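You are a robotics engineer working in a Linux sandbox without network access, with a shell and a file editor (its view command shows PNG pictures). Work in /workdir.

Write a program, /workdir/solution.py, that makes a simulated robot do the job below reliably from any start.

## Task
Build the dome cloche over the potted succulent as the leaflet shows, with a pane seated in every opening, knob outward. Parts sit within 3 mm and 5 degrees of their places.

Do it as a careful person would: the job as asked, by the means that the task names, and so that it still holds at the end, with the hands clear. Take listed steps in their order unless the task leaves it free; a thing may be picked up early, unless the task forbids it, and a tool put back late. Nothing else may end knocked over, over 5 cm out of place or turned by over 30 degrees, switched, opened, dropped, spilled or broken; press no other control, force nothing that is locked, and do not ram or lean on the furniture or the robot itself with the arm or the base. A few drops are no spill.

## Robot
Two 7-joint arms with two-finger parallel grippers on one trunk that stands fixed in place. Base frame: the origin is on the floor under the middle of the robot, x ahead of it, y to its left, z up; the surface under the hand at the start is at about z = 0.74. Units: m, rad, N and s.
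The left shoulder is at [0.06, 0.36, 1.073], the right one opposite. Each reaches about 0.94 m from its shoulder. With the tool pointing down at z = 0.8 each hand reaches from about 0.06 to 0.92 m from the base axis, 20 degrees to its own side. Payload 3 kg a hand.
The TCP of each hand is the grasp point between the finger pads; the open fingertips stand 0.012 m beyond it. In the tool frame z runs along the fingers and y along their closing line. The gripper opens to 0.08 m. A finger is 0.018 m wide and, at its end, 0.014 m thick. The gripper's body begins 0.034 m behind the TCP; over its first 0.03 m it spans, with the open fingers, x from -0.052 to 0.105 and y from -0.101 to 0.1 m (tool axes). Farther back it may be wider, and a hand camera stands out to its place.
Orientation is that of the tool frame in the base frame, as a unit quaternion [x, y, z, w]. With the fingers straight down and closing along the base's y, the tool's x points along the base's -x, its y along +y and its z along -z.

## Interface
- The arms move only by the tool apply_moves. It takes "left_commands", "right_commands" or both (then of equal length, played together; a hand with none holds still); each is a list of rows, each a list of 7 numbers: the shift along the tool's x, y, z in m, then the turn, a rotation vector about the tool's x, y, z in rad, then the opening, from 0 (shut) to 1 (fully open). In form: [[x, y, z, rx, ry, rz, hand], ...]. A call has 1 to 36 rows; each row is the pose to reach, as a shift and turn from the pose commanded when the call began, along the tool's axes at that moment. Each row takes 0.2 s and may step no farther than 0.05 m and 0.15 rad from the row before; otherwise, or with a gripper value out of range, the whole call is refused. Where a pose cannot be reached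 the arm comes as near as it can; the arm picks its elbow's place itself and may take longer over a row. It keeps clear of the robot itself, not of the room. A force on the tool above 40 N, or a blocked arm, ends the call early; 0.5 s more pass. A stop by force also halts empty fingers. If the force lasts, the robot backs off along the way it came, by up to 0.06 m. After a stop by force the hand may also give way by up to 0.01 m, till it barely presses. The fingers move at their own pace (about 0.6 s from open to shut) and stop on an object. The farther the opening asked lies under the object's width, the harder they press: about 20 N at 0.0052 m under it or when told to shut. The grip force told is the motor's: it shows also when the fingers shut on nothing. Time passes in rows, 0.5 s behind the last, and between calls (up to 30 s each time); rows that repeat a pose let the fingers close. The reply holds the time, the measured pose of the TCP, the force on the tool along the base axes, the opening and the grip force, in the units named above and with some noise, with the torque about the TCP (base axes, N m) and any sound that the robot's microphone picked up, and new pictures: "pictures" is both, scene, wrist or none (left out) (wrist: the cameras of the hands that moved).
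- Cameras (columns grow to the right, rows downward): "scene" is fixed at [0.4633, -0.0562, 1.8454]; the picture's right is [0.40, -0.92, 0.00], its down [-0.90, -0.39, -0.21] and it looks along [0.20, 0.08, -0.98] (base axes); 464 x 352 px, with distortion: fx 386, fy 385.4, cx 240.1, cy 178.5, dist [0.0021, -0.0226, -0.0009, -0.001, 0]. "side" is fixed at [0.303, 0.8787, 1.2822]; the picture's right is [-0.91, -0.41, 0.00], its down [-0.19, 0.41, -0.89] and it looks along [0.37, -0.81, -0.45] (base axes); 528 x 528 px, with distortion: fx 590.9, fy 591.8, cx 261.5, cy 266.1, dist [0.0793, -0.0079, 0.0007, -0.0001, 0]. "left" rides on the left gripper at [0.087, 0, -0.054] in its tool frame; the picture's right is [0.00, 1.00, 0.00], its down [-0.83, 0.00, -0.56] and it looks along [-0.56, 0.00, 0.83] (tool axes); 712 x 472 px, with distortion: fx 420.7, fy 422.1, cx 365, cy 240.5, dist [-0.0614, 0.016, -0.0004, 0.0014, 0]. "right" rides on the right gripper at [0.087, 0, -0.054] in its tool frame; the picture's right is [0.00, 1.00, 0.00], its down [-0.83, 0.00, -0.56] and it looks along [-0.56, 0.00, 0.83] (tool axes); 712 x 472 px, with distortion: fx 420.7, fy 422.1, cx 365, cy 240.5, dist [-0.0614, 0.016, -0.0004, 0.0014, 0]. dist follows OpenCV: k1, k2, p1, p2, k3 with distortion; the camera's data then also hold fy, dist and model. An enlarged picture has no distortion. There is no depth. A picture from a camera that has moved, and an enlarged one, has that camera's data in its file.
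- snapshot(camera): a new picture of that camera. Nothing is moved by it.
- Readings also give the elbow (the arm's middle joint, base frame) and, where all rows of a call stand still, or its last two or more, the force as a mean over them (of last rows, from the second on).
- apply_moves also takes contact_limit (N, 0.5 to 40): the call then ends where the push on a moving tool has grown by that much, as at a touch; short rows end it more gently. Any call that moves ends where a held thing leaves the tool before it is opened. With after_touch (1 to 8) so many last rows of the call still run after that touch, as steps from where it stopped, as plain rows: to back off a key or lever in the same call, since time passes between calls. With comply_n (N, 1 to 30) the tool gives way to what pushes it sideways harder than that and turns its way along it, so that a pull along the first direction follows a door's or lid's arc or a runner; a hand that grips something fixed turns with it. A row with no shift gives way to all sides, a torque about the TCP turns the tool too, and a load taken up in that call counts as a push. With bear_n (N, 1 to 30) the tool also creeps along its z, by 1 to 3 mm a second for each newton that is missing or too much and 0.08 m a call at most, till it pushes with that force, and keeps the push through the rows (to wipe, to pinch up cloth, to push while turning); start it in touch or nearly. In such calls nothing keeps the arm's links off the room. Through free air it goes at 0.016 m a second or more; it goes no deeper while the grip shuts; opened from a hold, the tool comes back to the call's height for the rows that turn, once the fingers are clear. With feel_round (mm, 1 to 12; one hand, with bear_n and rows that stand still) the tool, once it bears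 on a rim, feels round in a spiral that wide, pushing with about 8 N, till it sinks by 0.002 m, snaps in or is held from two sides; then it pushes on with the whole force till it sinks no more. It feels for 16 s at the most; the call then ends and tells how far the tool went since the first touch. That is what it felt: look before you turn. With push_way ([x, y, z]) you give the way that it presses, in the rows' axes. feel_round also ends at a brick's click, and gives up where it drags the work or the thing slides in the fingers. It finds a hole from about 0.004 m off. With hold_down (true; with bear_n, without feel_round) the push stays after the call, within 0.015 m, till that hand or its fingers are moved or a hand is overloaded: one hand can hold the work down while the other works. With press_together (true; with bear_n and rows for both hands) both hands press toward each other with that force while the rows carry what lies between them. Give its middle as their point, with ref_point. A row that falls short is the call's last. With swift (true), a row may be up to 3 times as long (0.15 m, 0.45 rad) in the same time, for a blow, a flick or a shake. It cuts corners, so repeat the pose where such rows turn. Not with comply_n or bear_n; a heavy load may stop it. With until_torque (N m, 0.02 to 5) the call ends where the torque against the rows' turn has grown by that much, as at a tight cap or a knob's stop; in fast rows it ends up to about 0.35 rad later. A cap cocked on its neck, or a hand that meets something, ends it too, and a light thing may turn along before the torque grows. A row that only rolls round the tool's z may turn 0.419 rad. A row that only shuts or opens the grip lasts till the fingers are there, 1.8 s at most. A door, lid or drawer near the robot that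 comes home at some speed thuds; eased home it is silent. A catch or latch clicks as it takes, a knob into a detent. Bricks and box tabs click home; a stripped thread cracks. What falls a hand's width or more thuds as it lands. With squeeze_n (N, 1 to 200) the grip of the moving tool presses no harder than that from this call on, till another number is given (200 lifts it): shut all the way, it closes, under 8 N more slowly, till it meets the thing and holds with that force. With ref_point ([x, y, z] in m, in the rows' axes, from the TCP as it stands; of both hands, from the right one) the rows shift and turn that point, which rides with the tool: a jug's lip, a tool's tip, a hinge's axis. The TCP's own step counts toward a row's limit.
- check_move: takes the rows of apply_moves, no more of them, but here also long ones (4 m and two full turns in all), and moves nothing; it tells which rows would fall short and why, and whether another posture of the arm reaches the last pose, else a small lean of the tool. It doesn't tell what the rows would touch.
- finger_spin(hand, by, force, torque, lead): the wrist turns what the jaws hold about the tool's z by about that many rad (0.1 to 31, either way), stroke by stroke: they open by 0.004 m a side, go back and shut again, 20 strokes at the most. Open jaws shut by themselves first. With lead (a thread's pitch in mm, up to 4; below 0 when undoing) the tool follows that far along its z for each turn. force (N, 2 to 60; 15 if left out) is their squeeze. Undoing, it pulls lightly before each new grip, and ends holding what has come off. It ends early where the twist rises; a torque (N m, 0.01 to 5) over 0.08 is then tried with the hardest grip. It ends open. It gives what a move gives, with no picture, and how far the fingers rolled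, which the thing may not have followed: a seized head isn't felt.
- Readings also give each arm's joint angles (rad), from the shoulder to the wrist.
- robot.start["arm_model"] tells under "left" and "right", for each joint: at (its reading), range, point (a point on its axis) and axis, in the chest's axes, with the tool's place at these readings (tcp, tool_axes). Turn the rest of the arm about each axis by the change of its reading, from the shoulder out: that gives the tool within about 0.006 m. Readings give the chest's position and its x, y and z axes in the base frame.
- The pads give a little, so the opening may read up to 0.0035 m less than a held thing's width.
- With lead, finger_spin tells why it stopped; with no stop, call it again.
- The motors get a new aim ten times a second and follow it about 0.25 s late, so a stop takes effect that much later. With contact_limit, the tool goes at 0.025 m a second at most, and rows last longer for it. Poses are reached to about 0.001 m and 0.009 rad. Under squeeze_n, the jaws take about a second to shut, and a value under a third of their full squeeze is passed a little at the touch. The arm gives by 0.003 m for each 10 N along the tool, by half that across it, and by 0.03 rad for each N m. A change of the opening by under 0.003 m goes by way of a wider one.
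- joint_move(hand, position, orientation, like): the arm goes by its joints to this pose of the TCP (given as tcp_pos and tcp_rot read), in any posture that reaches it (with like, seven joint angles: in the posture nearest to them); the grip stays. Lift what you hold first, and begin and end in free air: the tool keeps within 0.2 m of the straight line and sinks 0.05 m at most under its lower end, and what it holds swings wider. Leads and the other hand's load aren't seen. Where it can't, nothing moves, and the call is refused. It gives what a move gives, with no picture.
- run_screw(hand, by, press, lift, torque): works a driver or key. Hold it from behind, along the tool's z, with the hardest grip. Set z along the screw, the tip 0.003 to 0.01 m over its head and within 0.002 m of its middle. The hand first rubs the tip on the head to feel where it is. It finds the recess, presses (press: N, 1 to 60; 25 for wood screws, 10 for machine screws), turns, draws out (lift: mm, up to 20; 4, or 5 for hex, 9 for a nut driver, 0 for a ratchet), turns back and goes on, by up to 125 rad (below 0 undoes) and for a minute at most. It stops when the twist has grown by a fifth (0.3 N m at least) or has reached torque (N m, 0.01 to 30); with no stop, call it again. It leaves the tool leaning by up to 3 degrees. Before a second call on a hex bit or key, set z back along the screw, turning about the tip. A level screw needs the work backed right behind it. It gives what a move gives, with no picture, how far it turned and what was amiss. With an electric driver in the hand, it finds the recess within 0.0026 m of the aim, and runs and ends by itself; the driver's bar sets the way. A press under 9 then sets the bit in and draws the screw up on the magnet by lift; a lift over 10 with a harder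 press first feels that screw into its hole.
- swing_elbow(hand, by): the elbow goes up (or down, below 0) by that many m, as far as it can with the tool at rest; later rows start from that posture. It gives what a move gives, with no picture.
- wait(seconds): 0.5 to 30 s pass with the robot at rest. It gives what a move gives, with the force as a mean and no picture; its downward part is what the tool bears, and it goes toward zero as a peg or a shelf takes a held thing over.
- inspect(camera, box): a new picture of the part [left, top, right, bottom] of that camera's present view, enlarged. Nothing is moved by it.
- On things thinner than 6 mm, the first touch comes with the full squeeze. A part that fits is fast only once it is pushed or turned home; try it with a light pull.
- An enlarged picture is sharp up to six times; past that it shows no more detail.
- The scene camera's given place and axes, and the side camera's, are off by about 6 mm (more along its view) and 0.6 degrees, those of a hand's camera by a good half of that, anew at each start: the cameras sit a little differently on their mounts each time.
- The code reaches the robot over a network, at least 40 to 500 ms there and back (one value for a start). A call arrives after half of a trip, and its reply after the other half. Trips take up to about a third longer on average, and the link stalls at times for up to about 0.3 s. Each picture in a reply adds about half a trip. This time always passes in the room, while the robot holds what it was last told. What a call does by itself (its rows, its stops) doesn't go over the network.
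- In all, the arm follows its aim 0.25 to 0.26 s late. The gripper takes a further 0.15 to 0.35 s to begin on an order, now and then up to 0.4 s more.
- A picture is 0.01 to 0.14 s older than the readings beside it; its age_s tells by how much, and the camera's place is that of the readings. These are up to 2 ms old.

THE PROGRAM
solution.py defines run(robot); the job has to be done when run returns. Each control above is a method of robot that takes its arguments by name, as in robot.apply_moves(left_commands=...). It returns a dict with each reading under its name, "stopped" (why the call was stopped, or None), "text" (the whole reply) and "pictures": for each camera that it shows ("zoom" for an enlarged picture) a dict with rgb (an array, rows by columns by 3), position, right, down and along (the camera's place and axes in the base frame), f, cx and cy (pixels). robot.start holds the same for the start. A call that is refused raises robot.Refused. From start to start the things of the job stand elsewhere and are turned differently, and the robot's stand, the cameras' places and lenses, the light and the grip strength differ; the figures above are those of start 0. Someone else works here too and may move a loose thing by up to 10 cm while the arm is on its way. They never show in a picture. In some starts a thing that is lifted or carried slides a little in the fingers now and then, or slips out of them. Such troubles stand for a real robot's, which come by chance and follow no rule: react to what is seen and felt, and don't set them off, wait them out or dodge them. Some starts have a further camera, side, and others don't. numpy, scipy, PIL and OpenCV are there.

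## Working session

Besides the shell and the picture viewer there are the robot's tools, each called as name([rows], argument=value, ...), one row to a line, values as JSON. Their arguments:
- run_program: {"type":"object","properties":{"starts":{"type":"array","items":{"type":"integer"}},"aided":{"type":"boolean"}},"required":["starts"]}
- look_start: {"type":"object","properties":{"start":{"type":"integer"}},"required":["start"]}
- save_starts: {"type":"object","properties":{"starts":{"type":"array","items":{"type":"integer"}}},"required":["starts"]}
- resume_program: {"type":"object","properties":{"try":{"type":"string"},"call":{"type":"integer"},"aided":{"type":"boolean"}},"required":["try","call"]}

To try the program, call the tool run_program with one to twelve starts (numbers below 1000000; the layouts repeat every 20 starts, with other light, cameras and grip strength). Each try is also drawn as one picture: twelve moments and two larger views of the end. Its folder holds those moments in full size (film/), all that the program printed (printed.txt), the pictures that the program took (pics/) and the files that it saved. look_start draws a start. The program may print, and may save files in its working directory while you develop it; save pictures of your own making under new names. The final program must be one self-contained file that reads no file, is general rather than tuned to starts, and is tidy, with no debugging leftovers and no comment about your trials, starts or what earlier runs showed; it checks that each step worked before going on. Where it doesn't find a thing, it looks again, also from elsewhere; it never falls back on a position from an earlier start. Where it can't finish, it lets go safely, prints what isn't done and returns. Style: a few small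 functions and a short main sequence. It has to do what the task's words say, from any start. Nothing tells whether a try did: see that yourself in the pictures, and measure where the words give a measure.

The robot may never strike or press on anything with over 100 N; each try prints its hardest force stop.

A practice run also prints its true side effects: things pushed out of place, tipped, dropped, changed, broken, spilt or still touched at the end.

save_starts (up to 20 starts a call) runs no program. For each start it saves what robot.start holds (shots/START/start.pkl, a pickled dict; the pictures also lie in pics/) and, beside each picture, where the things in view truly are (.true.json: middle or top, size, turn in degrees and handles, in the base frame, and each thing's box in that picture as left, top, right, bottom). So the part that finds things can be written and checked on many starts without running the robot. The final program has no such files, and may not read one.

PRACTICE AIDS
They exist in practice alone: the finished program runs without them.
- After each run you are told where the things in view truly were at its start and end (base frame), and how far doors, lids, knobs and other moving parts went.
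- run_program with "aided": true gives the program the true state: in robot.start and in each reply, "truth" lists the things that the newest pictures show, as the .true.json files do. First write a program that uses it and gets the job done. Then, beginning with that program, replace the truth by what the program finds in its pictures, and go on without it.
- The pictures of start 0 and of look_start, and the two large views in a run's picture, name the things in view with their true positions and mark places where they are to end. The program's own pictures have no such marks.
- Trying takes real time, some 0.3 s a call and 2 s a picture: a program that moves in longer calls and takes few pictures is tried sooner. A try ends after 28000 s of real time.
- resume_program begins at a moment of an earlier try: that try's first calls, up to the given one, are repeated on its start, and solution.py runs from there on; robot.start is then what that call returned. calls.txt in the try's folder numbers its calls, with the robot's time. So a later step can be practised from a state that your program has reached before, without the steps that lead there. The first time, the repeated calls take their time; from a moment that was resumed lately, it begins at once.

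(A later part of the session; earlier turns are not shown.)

```bash
cd /workdir && cat p4_job.py
```

```text
# ---------------------------------------------------------------- the job

STATION = np.array([0.765, 0.125])       # where both arms work best on the deck
SERVE = 176 * DEG                        # the way an opening should face for the right hand
PARKED = {"left": tool(-45 * DEG, 0, (0.62, 0.42, 0.95)), "right": tool(150 * DEG, 0, (0.62, -0.24, 0.95))}
OUTLOOKS = {"left": [(0.75, 0.25, 0), (0.75, 0.42, -60), (0.75, 0.08, -90), (0.66, 0.25, -160)],
            "right": [(0.74, -0.18, 175), (0.7, 0.02, 150), (0.75, -0.33, 120), (0.64, 0.06, 190)]}


class Job:
    """What is known of the parts, and the steps of the leaflet."""

    def __init__(self, robot):
        self.robot, self.left, self.right = robot, Hand(robot, "left"), Hand(robot, "right")
        self.deck = self.frame = self.station = self.home = None
        self.glazed, self.troubled, self.twist = [], False, 15 * DEG

    # ------------------------------------------------------------ looking

    def dome(self):
        return self.frame.pose if self.frame and self.frame is not self.left.load else None

    def look(self, hand, point, yaw, tilt, away):
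        return hand.travel(hand.outlook(np.array(point), yaw * DEG, tilt * DEG, away), self.dome(), look=True)

    def outlooks(self, hand):
        """Views over the table from one place after another."""
        return (self.look(hand, (x, y, TABLE_Z), yaw, 25, 0.42) for x, y, yaw in OUTLOOKS[hand.name])

    def park(self, hand):
        if distance(hand.pose, PARKED[hand.name]) > 10 * MM:
            hand.travel(PARKED[hand.name], self.dome())

    def find(self, hand, shape, z):
        """The things of that shape that stand on about the level z."""
        for view in self.outlooks(hand):
            found = [thing for thing in spot(view, shape, z) if locate(view, thing, ROUGH, (-6, 0, 6), 0.4)]
            if found:
                return [thing for thing in found if thing.score > 0.8 * max(other.score for other in found)]
        raise Trouble(f"no {shape.name} is to be seen")

    def find_deck(self):
        deck = self.find(self.left, DECK, TABLE_Z)[0]
        deck.pose = level(deck.pose, TABLE_Z)
        if not locate(self.look(self.left, deck.pose[:3, 3], -40, 15, 0.25), deck):
            raise Trouble("the deck is not where it was")
        self.deck = deck

    def find_dome(self):
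        """Find the deck with the frame on it anew."""
        frame, last = self.frame, self.frame.pose
        for view in self.outlooks(self.left):
            for place in [last] + [thing.pose for thing in spot(view, FRAME, TABLE_Z + RIM) + spot(view, DECK, TABLE_Z)]:
                frame.pose = yawed(yaw_of(last), (*place[:2, 3], TABLE_Z + RIM))
                if locate(view, frame, LYING, range(-30, 31, 6)):
                    return
            frame.pose = last
        raise Trouble("the frame is not to be seen on the deck")

    def calibrate(self, hand, shape, z):
        """Fit the camera's place on its mount to the things of that shape, as seen from four sides."""
        things = self.find(hand, shape, z)
        for thing in things:
            thing.pose = level(thing.pose, z)
        middle = np.mean([thing.pose[:3, 3] for thing in things], 0) + [0, 0, 0.02]
        views = [self.look(hand, middle, yaw * hand.side, tilt, away)
                 for yaw, tilt, away in ((0, 10, 0.35), (-60, 25, 0.2), (-120, 5, 0.3), (-175, 30, 0.18))]
        fit(views, things, LYING, (12, 8, 4, 2, 1.2, 0.8), calibrate=True)
        if np.median([thing.score for thing in things]) < 0.8:
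            raise Trouble(f"the views of the {shape.name} do not agree")
        hand.mount = between(views[0].given, views[0].pose)
        return things

    # ------------------------------------------------------------ handling

    def pick(self, hand, thing, hold, width, freedom):
        """Look closely at the thing and grip it; hold is the tool's pose in the thing's axes."""
        view = hand.travel(backed(thing.pose @ hold, 0.075), self.dome(), opening=width + 19 * MM, look=True)
        if not locate(view, thing, freedom):
            raise Trouble(f"the {thing.shape.name} is not where it was")
        z = LEVELS[np.abs(LEVELS - thing.pose[2, 3]).argmin()]
        if tilt_of(thing.pose) < 4 * DEG and abs(thing.pose[2, 3] - z) < 3 * MM:
            thing.pose = level(thing.pose, z)
            fit([view], [thing], LYING, (1.5, 1, 0.8))
        hand.move(backed(thing.pose @ hold, 0.025), thing.pose @ hold, step=20 * MM)
        hand.grip(thing, width)

    def measure(self, hand, view, base, place):
        """Find the load in the fingers and the base in the view; give the load's goal."""
        load = hand.load
        if not locate(view, load, SLID if load.shape is POT else HELD):
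            raise Trouble(f"the {load.shape.name} is not seen in the fingers")
        load.pivot = between(load.pose, hand.pose)
        if load is self.frame:
            there = any(distance(pot.pose, base.pose @ place) < 10 * MM for pot in spot_pot(view, TABLE_Z + RIM))
        else:
            there = locate(view.behind(load.outline()), base, NEARLY)
        if not there:
            raise Trouble(f"the {base.shape.name} is not where it was")
        return nearest_turn(base.pose @ place, load.shape.sides, load.pose)

    def insert(self, hand, base, place, hover, free, tolerance):
        """Ease the load into its place, a pose in the base's axes, from the height free above it."""
        goal = nearest_turn(base.pose @ place, hand.load.shape.sides, hand.load.pose)
        for _ in range(4):
            view = hand.move(hand.holding(goal @ hover), step=20 * MM, look=True)
            goal = self.measure(hand, view, base, place)
            hand.settle(hand.holding(goal @ raised(free)))
            hand.press(hand.holding(goal @ raised(-1.5 * MM)), pictures="wrist")
            if hand.load.shape is not POT:
                goal = self.measure(hand, hand.view(hand.reply), base, place)
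            error = between(goal, hand.load.pose)
            if error[2, 3] < tolerance and tilt_of(error) < 2.5 * DEG:
                return goal
            hand.move(hand.holding(goal @ raised(free)), step=5 * MM)
        raise Trouble(f"the {hand.load.shape.name} does not go in")

    def strut_hold(self, goal, twist=0.0):
        """How to pinch a strut of the top opening so that the left hand can take the frame to the goal."""
        hand, options = self.left, []
        for k, half in itertools.product(range(5), (-1, 1)):
            hold = FACES[TOP][1] @ yawed(k * FIFTH) @ tool(half * 90 * DEG, 0, (29.5 * MM, 0, -8 * MM))
            start, end = self.frame.pose @ hold, goal @ hold @ yawed(-twist)
            (first, strain), (last, more) = hand.wrist_yaw(start), hand.wrist_yaw(end)
            slack = min(hand.slack(start), hand.slack(end), hand.slack(backed(start, 0.075)))
            if 5 + k not in self.glazed and slack > 0 and abs(last - first) < np.pi:
                options.append((max(strain, more) - 20 * min(slack, 0.05), len(options), hold))
        if not options:
            raise Trouble("no strut of the frame is within reach")
        return min(options)[2]

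    def turn_deck(self, yaw):
        """Turn the deck by a strut and ease it toward its station; a plain pull would tip the frame off.
        The strut twists in the fingers and parts them, and the hand turns that much farther."""
        hand, frame = self.left, self.frame
        for _ in range(4):
            turn = wrap(yaw - yaw_of(frame.pose))
            if abs(turn) < 7 * DEG:
                return self.park(hand)
            frame.pose = level(frame.pose, TABLE_Z + RIM)
            hold = self.strut_hold(frame.pose @ yawed(turn), np.sign(turn) * 32 * DEG)
            self.pick(hand, frame, hold, STRUT_WIDTH, LYING)
            way = np.r_[self.station - frame.pose[:2, 3], 0]
            way *= min(1, 9 * MM * abs(turn) / np.linalg.norm(way))
            arc = [pose(share * way) @ frame.pose @ yawed(share * turn)
                   for share in np.linspace(0, 1, int(abs(turn) / 0.08) + 4)]
            hold, pinch, twist = frame.pivot, hand.opening, min(self.twist, abs(turn))
            hand.unload()
            for part in [arc[:len(arc) // 2], arc[len(arc) // 2:]] + 4 * [arc[-1:]]:
                hand.move(*[T @ hold @ yawed(-np.sign(turn) * twist) for T in part])
                frame.pose, self.twist = part[-1], np.clip((hand.opening - pinch) / (18 * MM), 0, 35 * DEG)
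                if frame.pose is arc[-1] and self.twist < twist + 3 * DEG:
                    break
                twist = self.twist
            if not locate(hand.release(), frame, LYING, range(-18, 19, 6)):
                raise Trouble("the frame is not where it was turned to")
        raise Trouble("the deck does not turn as it should")

    def choose_pane(self, index, panes):
        """One of the panes, turned to suit; the hold on its knob; and its seat, turned to suit."""
        hand, sides, options = self.right, FACES[index][0], []
        period = 2 * np.pi / sides
        for twist, lean, m in itertools.product((0, -12, 12, -24, 24), (0, 8, 15, 22), range(5 if index == TOP else 1)):
            hold = tool(twist * DEG, lean * DEG, (0, 0, (17 + 0.06 * lean) * MM))
            end = self.frame.pose @ seat(index) @ yawed(m * period) @ hold
            for pane, k in itertools.product(panes, range(sides)):
                start = pane.pose @ yawed(k * period) @ hold
                slack = min(hand.slack(start), hand.slack(end), hand.slack(raised(0.04) @ end))
                gap = min(clearance(apply(start, BODY), self.dome()), clearance(apply(end, BODY), None)) if slack > 0 else 0
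                if gap > 4 * MM:
                    swing = abs(hand.wrist_yaw(start)[0] - hand.wrist_yaw(end)[0])
                    cost = lean + abs(twist) / 2 + 8 * swing + 30 * start[0, 3] - 600 * (min(slack, 0.02) + min(gap, 0.02))
                    options.append((cost, len(options), pane, k * period, hold, m * period))
        if not options:
            raise Trouble(f"no {PANE[sides].name} is within reach")
        _, _, pane, turn, hold, spin = min(options)
        pane.pose = pane.pose @ yawed(turn)
        return pane, hold, seat(index) @ yawed(spin)

    def pane_in(self, index):
        """Look into the opening: the pane that lies in it, as a list of one or none."""
        hand, place = self.right, self.frame.pose @ seat(index)
        stands = [backed(place @ yawed(m * FIFTH) @ tool(0, 15 * DEG), 0.09) for m in range(5 if index == TOP else 1)]
        view = hand.travel(max(stands, key=hand.slack), self.dome(), opening=WIDE / 2, look=True)
        if not locate(view, self.frame, LYING):
            raise Trouble("the frame is not where it was")
        pane = Thing(PANE[FACES[index][0]], self.frame.pose @ seat(index))
        return [pane] if locate(view, pane, LOOSE, (0, -15, 15, 30)) else []

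    def seated(self, pane, index):
        goal = nearest_turn(self.frame.pose @ seat(index), pane.shape.sides, pane.pose)
        return distance(pane.pose, goal) < 2.2 * MM and np.linalg.norm(turn_of(between(goal, pane.pose))) < 4 * DEG

    # ------------------------------------------------------------ the steps

    def survey(self):
        self.deck = self.calibrate(self.left, DECK, TABLE_Z)[0]
        self.park(self.left)
        way = STATION - self.deck.pose[:2, 3]
        self.station = STATION - way * np.clip(1 - 0.036 / np.linalg.norm(way), 0, 0.3)
        self.calibrate(self.right, PANE[5], TABLE_Z + BOARD)

    def place_pot(self):
        hand, place = self.right, raised(RIM)
        pot = self.find(hand, POT, TABLE_Z + BOARD)[0]
        holds = [tool(195 * DEG, lean * DEG, (0, 0, 31 * MM)) for lean in (30, 35, 40, 45)]
        ends = [pose(pot.pose[:3, 3]), pose((self.deck.pose @ place)[:3, 3])]
        holds = [hold for hold in holds if min(hand.slack(end @ hold) for end in ends) > 4 * MM]
        if not holds:
            raise Trouble("the pot or the deck is out of reach")
        pot.pose = ends[0]
        self.pick(hand, pot, holds[0], 46 * MM, ROUGH)
        hand.move(raised(0.028) @ hand.pose, step=15 * MM)
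        goal = self.insert(hand, self.deck, place, pose((0, -0.055, 0.022)), 15 * MM, 4 * MM)
        hand.unload()
        pot.pose = goal
        if not locate(hand.release(), pot) or distance(pot.pose, goal) > 3 * MM:
            raise Trouble("the pot does not stand in the hole")
        self.park(hand)

    def place_frame(self):
        hand, place = self.left, raised(RIM)
        frame = self.frame = self.find(hand, FRAME, TABLE_Z)[0]
        goal = nearest_turn(self.deck.pose @ place, 5, frame.pose)
        self.pick(hand, frame, self.strut_hold(goal), STRUT_WIDTH, ROUGH)
        over = hand.holding(raised(0.07) @ goal)
        hand.move(raised(over[2, 3] - hand.pose[2, 3]) @ hand.pose, over, step=20 * MM)
        goal = self.insert(hand, self.deck, place, raised(0.035), 14 * MM, 2.5 * MM)
        if not locate(hand.release(), frame, LOOSE) or distance(frame.pose, goal) > 3 * MM or tilt_of(frame.pose) > DEG:
            raise Trouble("the frame does not sit on the deck")
        frame.pose = level(frame.pose, TABLE_Z + RIM)
        self.home = yaw_of(frame.pose)

    def glaze(self, index, yaw):
        hand, frame = self.right, self.frame
        if index != TOP:
            self.turn_deck(yaw)
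        lodged = self.pane_in(index) if self.troubled else []
        if not (lodged and self.seated(lodged[0], index)):
            pane, hold, place = self.choose_pane(index, lodged or self.find(hand, PANE[FACES[index][0]], TABLE_Z + BOARD))
            self.pick(hand, pane, hold, KNOB_WIDTH, LOOSE)
            hand.move(hand.holding(pane.pose @ raised(0.027)), step=15 * MM)
            if not lodged:
                beside = level(frame.pose @ place, pane.pose[2, 3])
                beside[:2, 3] = frame.pose[:2, 3] + (-0.13, -0.2)
                hand.travel(hand.holding(beside), self.dome(), step=30 * MM)
                hand.travel(hand.holding(frame.pose @ place @ raised(0.04)), self.dome(), step=30 * MM)
            self.insert(hand, frame, place, raised(0.025), 10 * MM, 1.2 * MM)
            if not locate(hand.release(), pane, LOOSE) or not self.seated(pane, index):
                raise Trouble(f"the {pane.shape.name} is not seated")
        self.glazed.append(index)
        frame.shape = frame_shape(self.glazed)
        self.park(hand)

    def openings(self):
        """The openings in the leaflet's order, each with the frame's yaw that serves it to the right hand.
        The deck goes round for the lower ring and back for the upper, to end about as it was found."""
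        first = int(np.round((SERVE - self.home) / FIFTH))
        last = int(np.round((SERVE - self.home) / FIFTH - 0.5))
        lower = [(k % 5, SERVE - k * FIFTH) for k in range(first, first - 5, -1)]
        upper = [(5 + k % 5, SERVE - (k + 0.5) * FIFTH) for k in range(last - 4, last + 1)]
        upper[-1] = upper[-1][0], upper[-1][1] + np.clip(wrap(self.home - upper[-1][1]), -22 * DEG, 22 * DEG)
        return lower + upper + [(TOP, upper[-1][1])]

    # ------------------------------------------------------------ trouble

    def clear_hands(self):
        """Put back whatever is held, and park both hands."""
        for hand in (self.right, self.left):
            if hand.load:
                hand.put_back(self.dome())
            if hand.pose[2, 3] < 0.92:
                hand.release()
            self.park(hand)

    def attempt(self, step, *arguments):
        """Do a step. After trouble, clear the hands, look for the deck again and repeat the step."""
        for _ in range(6):
            try:
                if self.troubled:
                    self.clear_hands()
                    if self.deck:
                        self.find_deck() if self.home is None else self.find_dome()
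                        self.park(self.left)
                step(*arguments)
                self.troubled = False
                return
            except (Trouble, self.robot.Refused) as trouble:
                self.troubled = True
                print(f"Trouble: {trouble}")
        raise Trouble(step.__name__.replace("_", " "))


def run(robot):
    job = Job(robot)
    try:
        job.attempt(job.survey)
        job.attempt(job.place_pot)
        job.attempt(job.place_frame)
        for index, yaw in job.openings():
            job.attempt(job.glaze, index, yaw)
        print("The cloche is built.")
    except Trouble as step:
        print(f"Not done: {step}; {len(FACES) - len(job.glazed)} openings have no pane.")
        job.clear_hands()
```

```bash
cd /workdir && N=16 python3 runstat.py 10
```

```text
010_start1 t 627 BUILT presses 15 | min: pot:find 0.58 fram:find 0.62 fram:measure 0.65 fram:turn_deck 0.66 five:find 0.40
  t282 slid? 73 five [ 0.4 -2.6  0.1] [-0.1 -0.2 -0.1]
010_start2 t 465 FAILED presses 10 | min: pot:find 0.61 pot:measure 0.60 fram:find 0.65 five:find 0.40 fram:find_dome 0.61
  t78 Trouble: the pot does not go in
  t140 slid? 29 fram [-0.3 -0.3  0.7] [-4.3  0.2  0.2]
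  t180 slid? 41 five [ 0.4 -0.6  3. ] [-0.4 -1.6  7.2]
  t285 slid? 72 five [ 0.6 -1.   0.7] [-0.3 -0.4  5.9]
  t370 Trouble: the fingers missed the five-sided pane
  t387 NO 100 five s0.34 pane_in<glaze
  t391 Trouble: no five-sided pane is within reach
  t405 NO 105 five s0.43 pane_in<glaze
  t408 Trouble: no five-sided pane is within reach
  t423 NO 112 five s0.37 pane_in<glaze
  t427 Trouble: no five-sided pane is within reach
  t441 NO 120 five s0.43 pane_in<glaze
  t445 Trouble: no five-sided pane is within reach
  t459 NO 127 five s0.40 pane_in<glaze
  t462 Trouble: no five-sided pane is within reach
  t462 Not done: glaze; 7 openings have no pane.
010_start3 t 593 BUILT presses 13 | min: fram:find 0.57 fram:pick 0.67

010_start4 t 597 BUILT presses 16 | min: pot:find 0.66 fram:find 0.65 fram:measure 0.66 fram:turn_deck 0.65 five:find 0.40
  t125 slid? 31 five [ 0.5 -2.8 -0.7] [0.1 0.1 0.2]
010_start5 t 123 FAILED presses 0 | min: pot:find 0.44
  t46 Trouble: the pot or the deck is out of reach
  t61 Trouble: the pot or the deck is out of reach
  t76 Trouble: the pot or the deck is out of reach
  t91 Trouble: the pot or the deck is out of reach
  t106 Trouble: the pot or the deck is out of reach
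  t120 Trouble: the pot or the deck is out of reach
  t120 Not done: place pot; 11 openings have no pane.
010_start6 t 638 BUILT presses 13 | min: pot:find 0.59 fram:find 0.64 fram:pick 0.67 fram:measure 0.65 fram:turn_deck 0.67 five:find 0.40
  t445 slid? 110 six- [-0.1 -1.6  2.5] [ 0.1 -2.7  1.6]
  t596 slid? 140 six- [-2.8  0.4  6.9] [-1.   0.4  2.7]
010_start7 t 113 FAILED presses 0 | min: pot:find 0.50
  t43 Trouble: the pot or the deck is out of reach
  t56 Trouble: the pot or the deck is out of reach
  t70 Trouble: the pot or the deck is out of reach
  t84 Trouble: the pot or the deck is out of reach
  t97 Trouble: the pot or the deck is out of reach
  t110 Trouble: the pot or the deck is out of reach
  t110 Not done: place pot; 11 openings have no pane.
010_start8 t 672 BUILT presses 18 | min: pot:find 0.52 fram:find 0.65 fram:measure 0.66

010_start9 t 602 FAILED presses 12 | min: fram:find 0.61 five:find 0.40 fram:find_dome 0.56 six-:pick 0.57 six-:pane_in 0.67
  t267 Trouble: the fingers missed the five-sided pane
  t285 NO 74 five s0.26 pane_in<glaze
  t301 slid? 82 five [ 0.  -0.5  0.9] [ 0.1  0.1 -6.8]
  t471 Trouble: the six-sided pane does not go in
  t502 Trouble: the fingers missed the six-sided pane
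  t525 Trouble: the fingers missed the six-sided pane
  t549 Trouble: the fingers missed the six-sided pane
  t572 Trouble: the fingers missed the six-sided pane
  t596 Trouble: the fingers missed the six-sided pane
  t596 Not done: glaze; 5 openings have no pane.
010_start10 t 601 BUILT presses 13 | min: pot:find 0.61 fram:find 0.65 fram:measure 0.64 fram:turn_deck 0.67 six-:find 0.42 five:find 0.51

010_start11 t 584 BUILT presses 16 | min: fram:find 0.59 fram:measure 0.66 five:find 0.40

010_start12 t 432 FAILED presses 7 | min: fram:find 0.55 five:pick 0.51 fram:find_dome 0.51 fram:pane_in 0.67 five:pane_in 0.51
  t312 NO 80 five s0.00 pick<glaze
  t312 Trouble: the five-sided pane is not where it was
  t334 Trouble: the fingers missed the five-sided pane
  t358 Trouble: the fingers missed the five-sided pane
  t380 Trouble: the fingers missed the five-sided pane
  t403 Trouble: the fingers missed the five-sided pane
  t426 Trouble: the fingers missed the five-sided pane
  t426 Not done: glaze; 7 openings have no pane.
```

```bash
cd /workdir && cat ov.py crop.py reloc.py | head -80; grep -n "" runs/010_start9/printed.txt | sed -n '/t44[0-9]/,/t530/p' | cut -c1-210 | head -70
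```

```text
"""ov.py out.png cols scale run/fitNNN.pkl ... : overlay before (red) / after (green)"""
import sys, pickle, numpy as np, cv2
import solution as S
SH={s.name:s for s in (S.FRAME,S.DECK,S.POT,*S.PANE.values())}
def load(fn):
    rec=pickle.load(open(fn,'rb')); views=[]
    for d in rec['views']:
        v=object.__new__(S.View); v.__dict__.update(d); v.image=np.float32(cv2.imdecode(d['image'],1)); v.hidden=cv2.imdecode(d['hidden'],0); views.append(v)
    things=[]
    for n,p,piv,gl in rec['things']:
        t=S.Thing(S.frame_shape(gl) if n=='frame' else SH[n],p); t.pivot=piv; things.append(t)
    return rec,views,things
def draw(im,v,t,col,k=1):
    pts,_=S.edge_pieces(v,t)
    for p in v.project(pts) if len(pts) else []:
        cv2.line(im,tuple(np.int32(((p[0]+.5)*k-.5)*16)),tuple(np.int32(((p[-1]+.5)*k-.5)*16)),col,1,cv2.LINE_AA,4)
def base(v,k=1):
    im=np.uint8(np.clip(v.image,0,255)).copy(); 
    im=cv2.resize(im,None,fx=k,fy=k,interpolation=cv2.INTER_CUBIC if k>1 else cv2.INTER_AREA)
    c,_=cv2.findContours(cv2.resize(v.hidden,None,fx=k,fy=k),cv2.RETR_LIST,cv2.CHAIN_APPROX_SIMPLE); cv2.drawContours(im,c,-1,(255,255,0),1)
    return im
def sheet(ims,cols,out):
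    h=max(i.shape[0] for i in ims); w=max(i.shape[1] for i in ims); rows=-(-len(ims)//cols)
    o=np.zeros((rows*h,cols*w,3),np.uint8)
    for n,i in enumerate(ims): o[n//cols*h:n//cols*h+i.shape[0],n%cols*w:n%cols*w+i.shape[1]]=i
    cv2.imwrite(out,o[...,::-1])
def files(args):
    import glob
    for a in args:
        r,ns=a.split(':'); d=glob.glob('runs/%03d_start%s'%(int(r.split('.')[0]),(r.split('.')+['*'])[1]))[0]
        for n in ns.split(','): yield d+'/fit%03d.pkl'%int(n)
if __name__=='__main__':
    out,cols,k=sys.argv[1],int(sys.argv[2]),float(sys.argv[3]); ims=[]
    for fn in files(sys.argv[4:]):
        rec,views,things=load(fn); v=views[-1]; im=base(v,k)
        for t,a in zip(things,rec['after']):
            if t.shape.edges is None: draw(im,v,t,(255,0,0),k)
            t.pose=a; draw(im,v,t,(0,255,0),k)
        cv2.putText(im,fn[5:8]+'.'+fn.split('/')[1][9:]+':'+fn[-7:-4]+' %.2f'%rec['score'][0],(5,18),0,.6,(255,255,255),2); ims.append(im)
    sheet(ims,cols,out)
"""crop.py out cols scale x0,y0,x1,y1 run:n,n"""
import sys; from ov import *
out,cols,k=sys.argv[1],int(sys.argv[2]),float(sys.argv[3]); x0,y0,x1,y1=[int(int(a)*k) for a in sys.argv[4].split(',')]; ims=[]
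for fn in files(sys.argv[5:]):
    rec,views,things=load(fn); v=views[-1]; im=base(v,k)
    for t,a in zip(things,rec['after']):
        if t.shape.edges is None: draw(im,v,t,(255,0,0),k)
        t.pose=a; draw(im,v,t,(0,255,0),k)
    im=im[y0:y1,x0:x1].copy(); cv2.putText(im,fn[5:8]+'.'+fn.split('/')[1][9:]+':'+fn[-7:-4]+' %.2f'%rec['score'][0],(5,18),0,.6,(255,255,255),2); ims.append(im)
sheet(ims,cols,out)
"""reloc.py run:n,n | run:all:name  re-run locate on saved views"""
import sys, glob, time; from ov import *
np.set_printoptions(precision=1, suppress=True, linewidth=200)
def all_files(args):
    for a in args:
        p=a.split(':')
        if p[1]=='all':
            for fn in sorted(glob.glob('runs/%s_start%s/fit*.pkl'%('*' if p[0]=='*' else '%03d'%int(p[0].split('.')[0]),(p[0].split('.')+['*'])[1]))):
                rec=pickle.load(open(fn,'rb'))
                if 'who' in rec and p[2] in rec['things'][0][0] and (len(p)<4 or p[3] in rec['who']): yield fn
        else: yield from files([a])
if __name__=='__main__':
  for fn in all_files(sys.argv[1:]):
    rec,(v,),(t,)=load(fn); b=t.pose; t0=time.time(); ok=S._locate(v,t,rec['freedom'],rec['turns']); d=S.between(b@t.pivot,t.pose@t.pivot); o=S.between(b@t.pivot,rec['after'][0]@t.pivot)
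    print(fn[5:8]+'.'+fn.split('/')[1][9:],fn[-7:-4],t.shape.name[:4],rec['who'][:14].ljust(14),'s%.2f'%t.score,S._p(t.pose),d[:3,3]*1e3,S.turn_of(d)/S.DEG,'| was s%.2f'%rec['score'][0],o[:3,3]*1e3,'%.2fs'%(time.time()-t0))
292:t441 r move<travel<glaze n10 [671.2 131.1 877. ] y177.7 t38.1 e[ 0.5  0.7 -0.7] op13.1/41 F[-0.6  0.1 -0.9] M0.03 q[ 1.4  1.1 -0.9  1.5  0.5  0.4 -2.5] 
293:t442 r move<insert<glaze n3 [680.8 131.8 863.9] y177.6 t37.2 e[ 0.1 -0.4  0.5] op13.1/40 F[0.3 0.4 0.1] M0.02 q[ 1.4  1.1 -0.9  1.5  0.5  0.4 -2.5] 
294:  LOC 120 six- ok s1.00 [690.5 131.  848.2] y177.5 t36.4 moved [-0.4 -1.5  0.4] [-0.3 -0.5  0.1] (measure<insert)
295:  LOC 121 fram ok s0.84 [766.2 126.7 753.7] y-146.6 t0.1 moved [-0.5  0.  -0.3] [ 0.   0.1 -0.4] (measure<insert)
296:  ERR [ 0.6 -1.  24.6] [ 0.2 -1.1  0.2]
297:t444 r move<settle<insert n2 [689.8 129.2 851.9] y177.7 t38.4 e[-0.3  1.2  0.5] op13.1/40 F[0.2 0.4 0.3] M0.03 q[ 1.4  1.2 -0.9  1.5  0.5  0.4 -2.5] 
298:t445 r move<settle<insert n2 [689.1 130.  853.1] y177.6 t38.2 e[-0.1  0.4 -0.9] op13.1/40 F[ 0.1  0.8 -1.6] M0.02 q[ 1.4  1.2 -0.9  1.4  0.5  0.4 -2.5] 
299:t446 r move<settle<insert n2 [690.  130.6 852.1] y177.2 t38.3 e[-0.1 -0.3  0.5] op13.1/41 F[ 1.  -0.5 -0.3] M0.03 q[ 1.4  1.2 -0.9  1.4  0.5  0.4 -2.5] 
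300:t448 r press<insert<glaze n10 [695.  130.8 846.7] y177.2 t38.3 e[ 0.7 -0.7 -3.7] op13.1/40 F[-1.   0.2  0.3] M0.05 q[ 1.3  1.2 -0.9  1.4  0.5  0.4 -2.5] stopped in row 9 (right hand): TOUCH
301:  LOC 122 six- ok s1.00 [704.7 130.  831.1] y177.0 t37.5 moved [-0.3  0.2 -0.1] [ 0.  -0.   0.1] (measure<insert)
302:  LOC 123 fram ok s0.82 [766.2 126.7 753.8] y-146.6 t0.2 moved [ 0. -0.  0.] [ 0.1  0.  -0. ] (measure<insert)
303:  ERR [-0.5 -0.5  2.3] [-0.2 -0.1 -0.4]
304:t450 r move<insert<glaze n3 [689.8 131.1 852.3] y178.1 t38.2 e[-0.2 -0.4  0.1] op13.1/40 F[-0.2  0.6 -0.1] M0.01 q[ 1.4  1.2 -0.9  1.4  0.5  0.4 -2.5] 
305:t451 r move<insert<glaze n3 [680.7 130.3 863.7] y177.6 t38.3 e[-0.5  0.8  0.6] op13.1/40 F[-0.4  0.2  0.2] M0.03 q[ 1.4  1.1 -0.9  1.5  0.5  0.4 -2.5] 
306:  LOC 124 six- ok s1.00 [690.6 129.5 848.2] y177.2 t37.4 moved [ 0.2 -0.2  0. ] [ 0.  -0.1  0.2] (measure<insert)
307:  LOC 125 fram ok s0.81 [766.2 126.8 753.9] y-146.6 t0.1 moved [-0.  -0.1  0.2] [-0.1 -0.   0. ] (measure<insert)
308:  ERR [ 0.5  0.6 24.3] [ 0.3 -0.1 -0.1]
309:t452 r move<settle<insert n2 [689.3 130.3 852.4] y177.4 t38.7 e[-0.5  0.1 -0.1] op13.1/40 F[ 0.1  0.5 -0.1] M0.03 q[ 1.4  1.2 -0.9  1.4  0.5  0.4 -2.4] 
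310:t454 r press<insert<glaze n10 [695.2 130.1 846.8] y177.8 t38.5 e[ 0.8  0.1 -3.5] op13.1/40 F[-0.4  0.4  0.2] M0.05 q[ 1.3  1.2 -0.8  1.4  0.5  0.4 -2.4] stopped in row 9 (right hand): TOUCH
311:  LOC 126 six- ok s1.00 [704.9 129.6 831.2] y177.6 t37.9 moved [-0.3 -0.2 -0.1] [ 0.   0.3 -0.1] (measure<insert)
312:  LOC 127 fram ok s0.82 [766.3 127.  753.8] y-146.5 t0.2 moved [-0.2 -0.1 -0.1] [0.1 0.1 0.1] (measure<insert)
313:  ERR [-0.8 -0.1  2.3] [-0.1  0.3  0. ]
314:t456 r move<insert<glaze n3 [689.8 130.7 852.8] y178.1 t38.2 e[ 0.  -0.4 -0.3] op13.1/40 F[ 0.7 -0.2 -0.5] M0.03 q[ 1.4  1.2 -0.9  1.4  0.5  0.4 -2.5] 
315:t457 r move<insert<glaze n3 [680.  130.5 864.9] y177.3 t38.1 e[-0.3  0.2 -0.9] op13.1/40 F[ 0.5 -0.7  0.4] M0.05 q[ 1.4  1.1 -0.9  1.5  0.5  0.4 -2.4] 
316:  LOC 128 six- ok s1.00 [689.6 129.6 849.3] y177.1 t37.3 moved [0.1 0.4 0. ] [ 0.  -0.1  0. ] (measure<insert)
317:  LOC 129 fram ok s0.80 [766.1 126.9 753.8] y-146.4 t0.1 moved [ 0.2 -0.  -0. ] [-0.1 -0.1  0.1] (measure<insert)
318:  ERR [ 0.5  0.4 25.8] [-0.1 -0.2 -0.5]
319:t458 r move<settle<insert n2 [690.6 130.9 852.1] y178.1 t38.4 e[ 0.2 -0.4  0.8] op13.1/40 F[ 0.6  0.2 -0.1] M0.03 q[ 1.3  1.2 -0.8  1.4  0.5  0.4 -2.4] 
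320:t459 r move<settle<insert n2 [690.5 131.3 852.9] y178.1 t38.4 e[ 0.6 -0.8  0.1] op13.1/39 F[1.2 0.1 0. ] M0.01 q[ 1.3  1.2 -0.8  1.4  0.5  0.4 -2.4] 
321:t460 r move<settle<insert n2 [689.2 130.3 852.9] y177.5 t38.3 e[-0.4  0.2 -0.7] op13.1/39 F[-0.3 -0.3  0.5] M0.03 q[ 1.4  1.2 -0.8  1.4  0.5  0.4 -2.4] 
322:t463 r press<insert<glaze n11 [695.2 129.8 846.5] y177.8 t38.1 e[ 0.5  0.5 -3.4] op13.1/40 F[0.6 0.2 0.4] M0.05 q[ 1.3  1.2 -0.8  1.4  0.5  0.4 -2.4] stopped in row 9 (right hand): TOUCH
323:  LOC 130 six- ok s1.00 [704.5 129.1 830.9] y177.6 t37.2 moved [-0.2 -0.2 -0.2] [-0.1 -0.1 -0. ] (measure<insert)
324:  LOC 131 fram ok s0.82 [766.2 126.9 753.9] y-146.2 t0.2 moved [-0.1  0.   0.1] [0.1 0.  0.2] (measure<insert)
325:  ERR [-0.2  0.2  2.1] [ 0.2 -0.4 -0.2]
326:t464 r move<insert<glaze n3 [689.8 129.7 853. ] y178.3 t38.3 e[ 0.   0.4 -0.6] op13.1/40 F[-0.4  0.3  0.1] M0.03 q[ 1.3  1.2 -0.8  1.5  0.5  0.4 -2.5] 
327:t466 r move<insert<glaze n3 [680.3 130.  864.7] y177.8 t38.5 e[-0.4  0.5 -0.6] op13.1/40 F[0.4 0.  0.3] M0.01 q[ 1.4  1.1 -0.9  1.5  0.4  0.4 -2.4] 
328:  LOC 132 six- ok s1.00 [690.3 129.4 848.9] y177.5 t37.8 moved [ 0.1 -0.1  0.5] [-0.   0.2  0. ] (measure<insert)
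329:  LOC 133 fram ok s0.81 [766.6 127.2 753.8] y-146.2 t0.1 moved [-0.5  0.  -0.1] [-0.1 -0.   0. ] (measure<insert)
330:  ERR [ 0.6  0.6 25.5] [ 0.3  0.4 -0.2]
331:t467 r move<settle<insert n2 [689.7 129.8 852.9] y178.3 t37.9 e[-0.4  0.4 -0.4] op13.1/40 F[ 0.3 -0.3 -0.6] M0.05 q[ 1.3  1.1 -0.8  1.4  0.4  0.4 -2.4] 
332:t469 r press<insert<glaze n10 [694.8 130.8 847. ] y178.1 t38.5 e[ 0.1 -0.8 -4.1] op13.1/40 F[-0.7 -0.6  0.7] M0.05 q[ 1.3  1.2 -0.8  1.4  0.4  0.4 -2.4] stopped in row 9 (right hand): TOUCH
333:  LOC 134 six- ok s1.00 [704.5 130.1 831.1] y177.8 t37.7 moved [-0.2  0.1 -0.1] [-0.  -0.2  0. ] (measure<insert)
334:  LOC 135 fram ok s0.81 [766.3 126.9 753.7] y-146.3 t0.2 moved [ 0.4  0.  -0.1] [ 0.1  0.1 -0.1] (measure<insert)
335:  ERR [-0.3 -0.7  2.6] [0.2 0.1 0.1]
336:t471 r move<insert<glaze n3 [690.7 130.5 852.1] y177.9 t38.1 e[ 0.1 -0.4  0.9] op13.1/40 F[ 1.3  0.6 -1.6] M0.02 q[ 1.3  1.2 -0.8  1.4  0.4  0.4 -2.4] 
337:Trouble: the six-sided pane does not go in
338:t472 r move<put_back<clear_hands n5 [668.9 131.  879.8] y177.9 t38.1 e[-0.6  0.3 -0.3] op13.1/40 F[-0.3 -0.4 -0.6] M0.04 q[ 1.4  1.1 -0.9  1.6  0.4  0.4 -2.4] 
339:t476 r move<travel<put_back n15 [ 625.8 -260.9  801.1] y166.1 t1.1 e[0.3 1.2 0.4] op13.1/40 F[-0.3 -0.1  0.2] M0.05 q[ 0.8  0.6 -0.6  2.1  0.6  0.6 -3.1] 
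340:t477 r move<put_back<clear_hands n3 [ 626.4 -259.3  781.6] y166.1 t0.7 e[ 0.5 -0.5 -1.1] op13.1/41 F[0.6 0.3 0.4] M0.02 q[ 0.7  0.7 -0.5  2.1  0.6  0.6 -3.2] 
341:t480 r press<put_back<clear_hands n15 [ 625.4 -259.1  766.4] y166.1 t1.1 e[-0.5 -0.5 -1.9] op13.1/40 F[ 0.2 -0.3  0.1] M0.05 q[ 0.7  0.7 -0.5  2.1  0.7  0.5 -3.2] stopped in row 14 (right hand): TOUCH
342:t482 r release<clear_hands<attempt n2 [ 625.4 -259.1  766.4] y166.2 t1.1 e[0. 0. 0.] op23.1/0 F[ 0.3  1.2 -0.5] M0.03 q[ 0.7  0.7 -0.5  2.1  0.7  0.5 -3.2] 
343:t484 r move<release<clear_hands n7 [ 624.9 -258.8  841.4] y166.1 t1.1 e[ 0.8 -0.   0. ] op23.1/0 F[-0.1 -0.2 -0.2] M0.04 q[ 0.8  0.5 -0.6  2.1  0.5  0.6 -3.1] 
344:t485 r move<travel<park n4 [ 618.5 -240.   950.3] y150.2 t0.2 e[-1.3  0.7 -0.3] op23.1/0 F[-0.2 -0.3  0.1] M0.04 q[ 1.   0.3 -0.9  2.1  0.3  0.8 -2.6] 
345:t488 l move<travel<look n11 [ 710.3  248.6 1066.7] y-0.1 t20.0 e[-0.  -1.4 -0. ] op22.6/0 F[-0.8  0.   1. ] M0.03 q[ 0.2  0.6 -0.   1.1  0.1  1.7  0.1] 
346:  LOC 136 fram ok s0.56 [766.4 126.6 754. ] y-145.8 t0.0 moved [0.1 0.3 0. ] [ 0.  -0.   0.5] (find_dome<attempt)
347:t494 l move<travel<park n10 [620.1 422.1 950.3] y-44.8 t0.1 e[ 1.4  1.6 -0.3] op22.6/0 F[ 0.6  0.  -0.1] M0.02 q[-0.1  0.2 -0.   2.1  0.   0.8 -0.9] 
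348:t497 r move<travel<pane_in n13 [634.4 129.4 884.3] y178.0 t52.5 e[-0.3  1.3 -0.3] op39.9/0 F[0.6 0.5 0.2] M0.02 q[ 1.6  1.1 -1.   1.8  0.1  0.1 -2. ] 
349:  LOC 137 fram ok s0.74 [766.8 126.8 754. ] y-146.2 t0.0 moved [-0.4  0.1  0. ] [ 0.  -0.  -0.4] (pane_in<glaze)
350:  LOC 138 six- ok s0.71 [705.9 126.8 837.3] y-179.8 t40.1 moved [-4.3  2.2  6.6] [-10.9   1.4  -1.3] (pane_in<glaze)
351:t499 r move<travel<pick n5 [649.3 112.4 908.9] y-179.6 t40.2 e[ 1.3 -0.9 -0.4] op32.2/0 F[ 0.8 -0.1  0.8] M0.03 q[ 1.2  0.8 -0.6  1.8  0.1  0.1 -2.3] 
352:  LOC 139 six- ok s0.62 [707.  129.7 837.9] y177.5 t41.2 moved [-1.  -2.8 -0.7] [17.8  1.7  3.7] (pick<glaze)
353:t501 r move<pick<glaze n6 [696.8 133.3 850.2] y177.6 t40.9 e[ 0.3 -1.3  0.7] op32.2/0 F[ 0.3 -0.7  0.1] M0.04 q[ 1.3  1.1 -0.8  1.4  0.   0.5 -2.1] 
354:t502 r grip<pick<glaze n2 [697.  133.  850.4] y177.6 t40.9 e[0.3 0.3 0. ] op0.0/31 F[-0.1 -0.5  1.4] M0.03 q[ 1.3  1.1 -0.8  1.4  0.   0.5 -2.1] 
355:Trouble: the fingers missed the six-sided pane
356:t504 r release<clear_hands<attempt n2 [697.  133.  850.4] y177.6 t40.9 e[ 0. -0.  0.] op9.7/0 F[1.2 0.1 0. ] M0.03 q[ 1.3  1.1 -0.8  1.4  0.   0.5 -2.1] 
357:t506 r move<release<clear_hands n6 [648.3 143.8 907.1] y177.6 t40.9 e[-0.5 -0.2 -0.5] op9.7/0 F[-0.3 -0.3  0.6] M0.04 q[ 1.4  1.  -0.8  1.5  0.   0.5 -2.1] 
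358:t508 r move<travel<park n11 [ 619.7 -242.   948.8] y149.7 t0.4 e[0.7 1.9 1.2] op9.7/0 F[0.  0.  0.2] M0.06 q[ 1.   0.3 -0.8  2.1  0.3  0.8 -2.6] 
359:t511 l move<travel<look n11 [ 708.3  248.3 1066.7] y-0.3 t20.0 e[ 1.8 -1.7  0.6] op22.6/0 F[ 0.2 -0.7  0.5] M0.03 q[0.2 0.6 0.  1.1 0.  1.7 0.1] 
360:  LOC 140 fram ok s0.56 [766.8 126.7 754. ] y-145.9 t0.0 moved [0.1 0.1 0. ] [-0.  -0.   0.3] (find_dome<attempt)
361:t516 l move<travel<park n10 [621.4 421.3 950. ] y-45.1 t0.1 e[-0.1  1.9  0. ] op22.6/0 F[-0.1 -0.7  0.2] M0.04 q[-0.1  0.2 -0.   2.1  0.   0.8 -0.9] 
```

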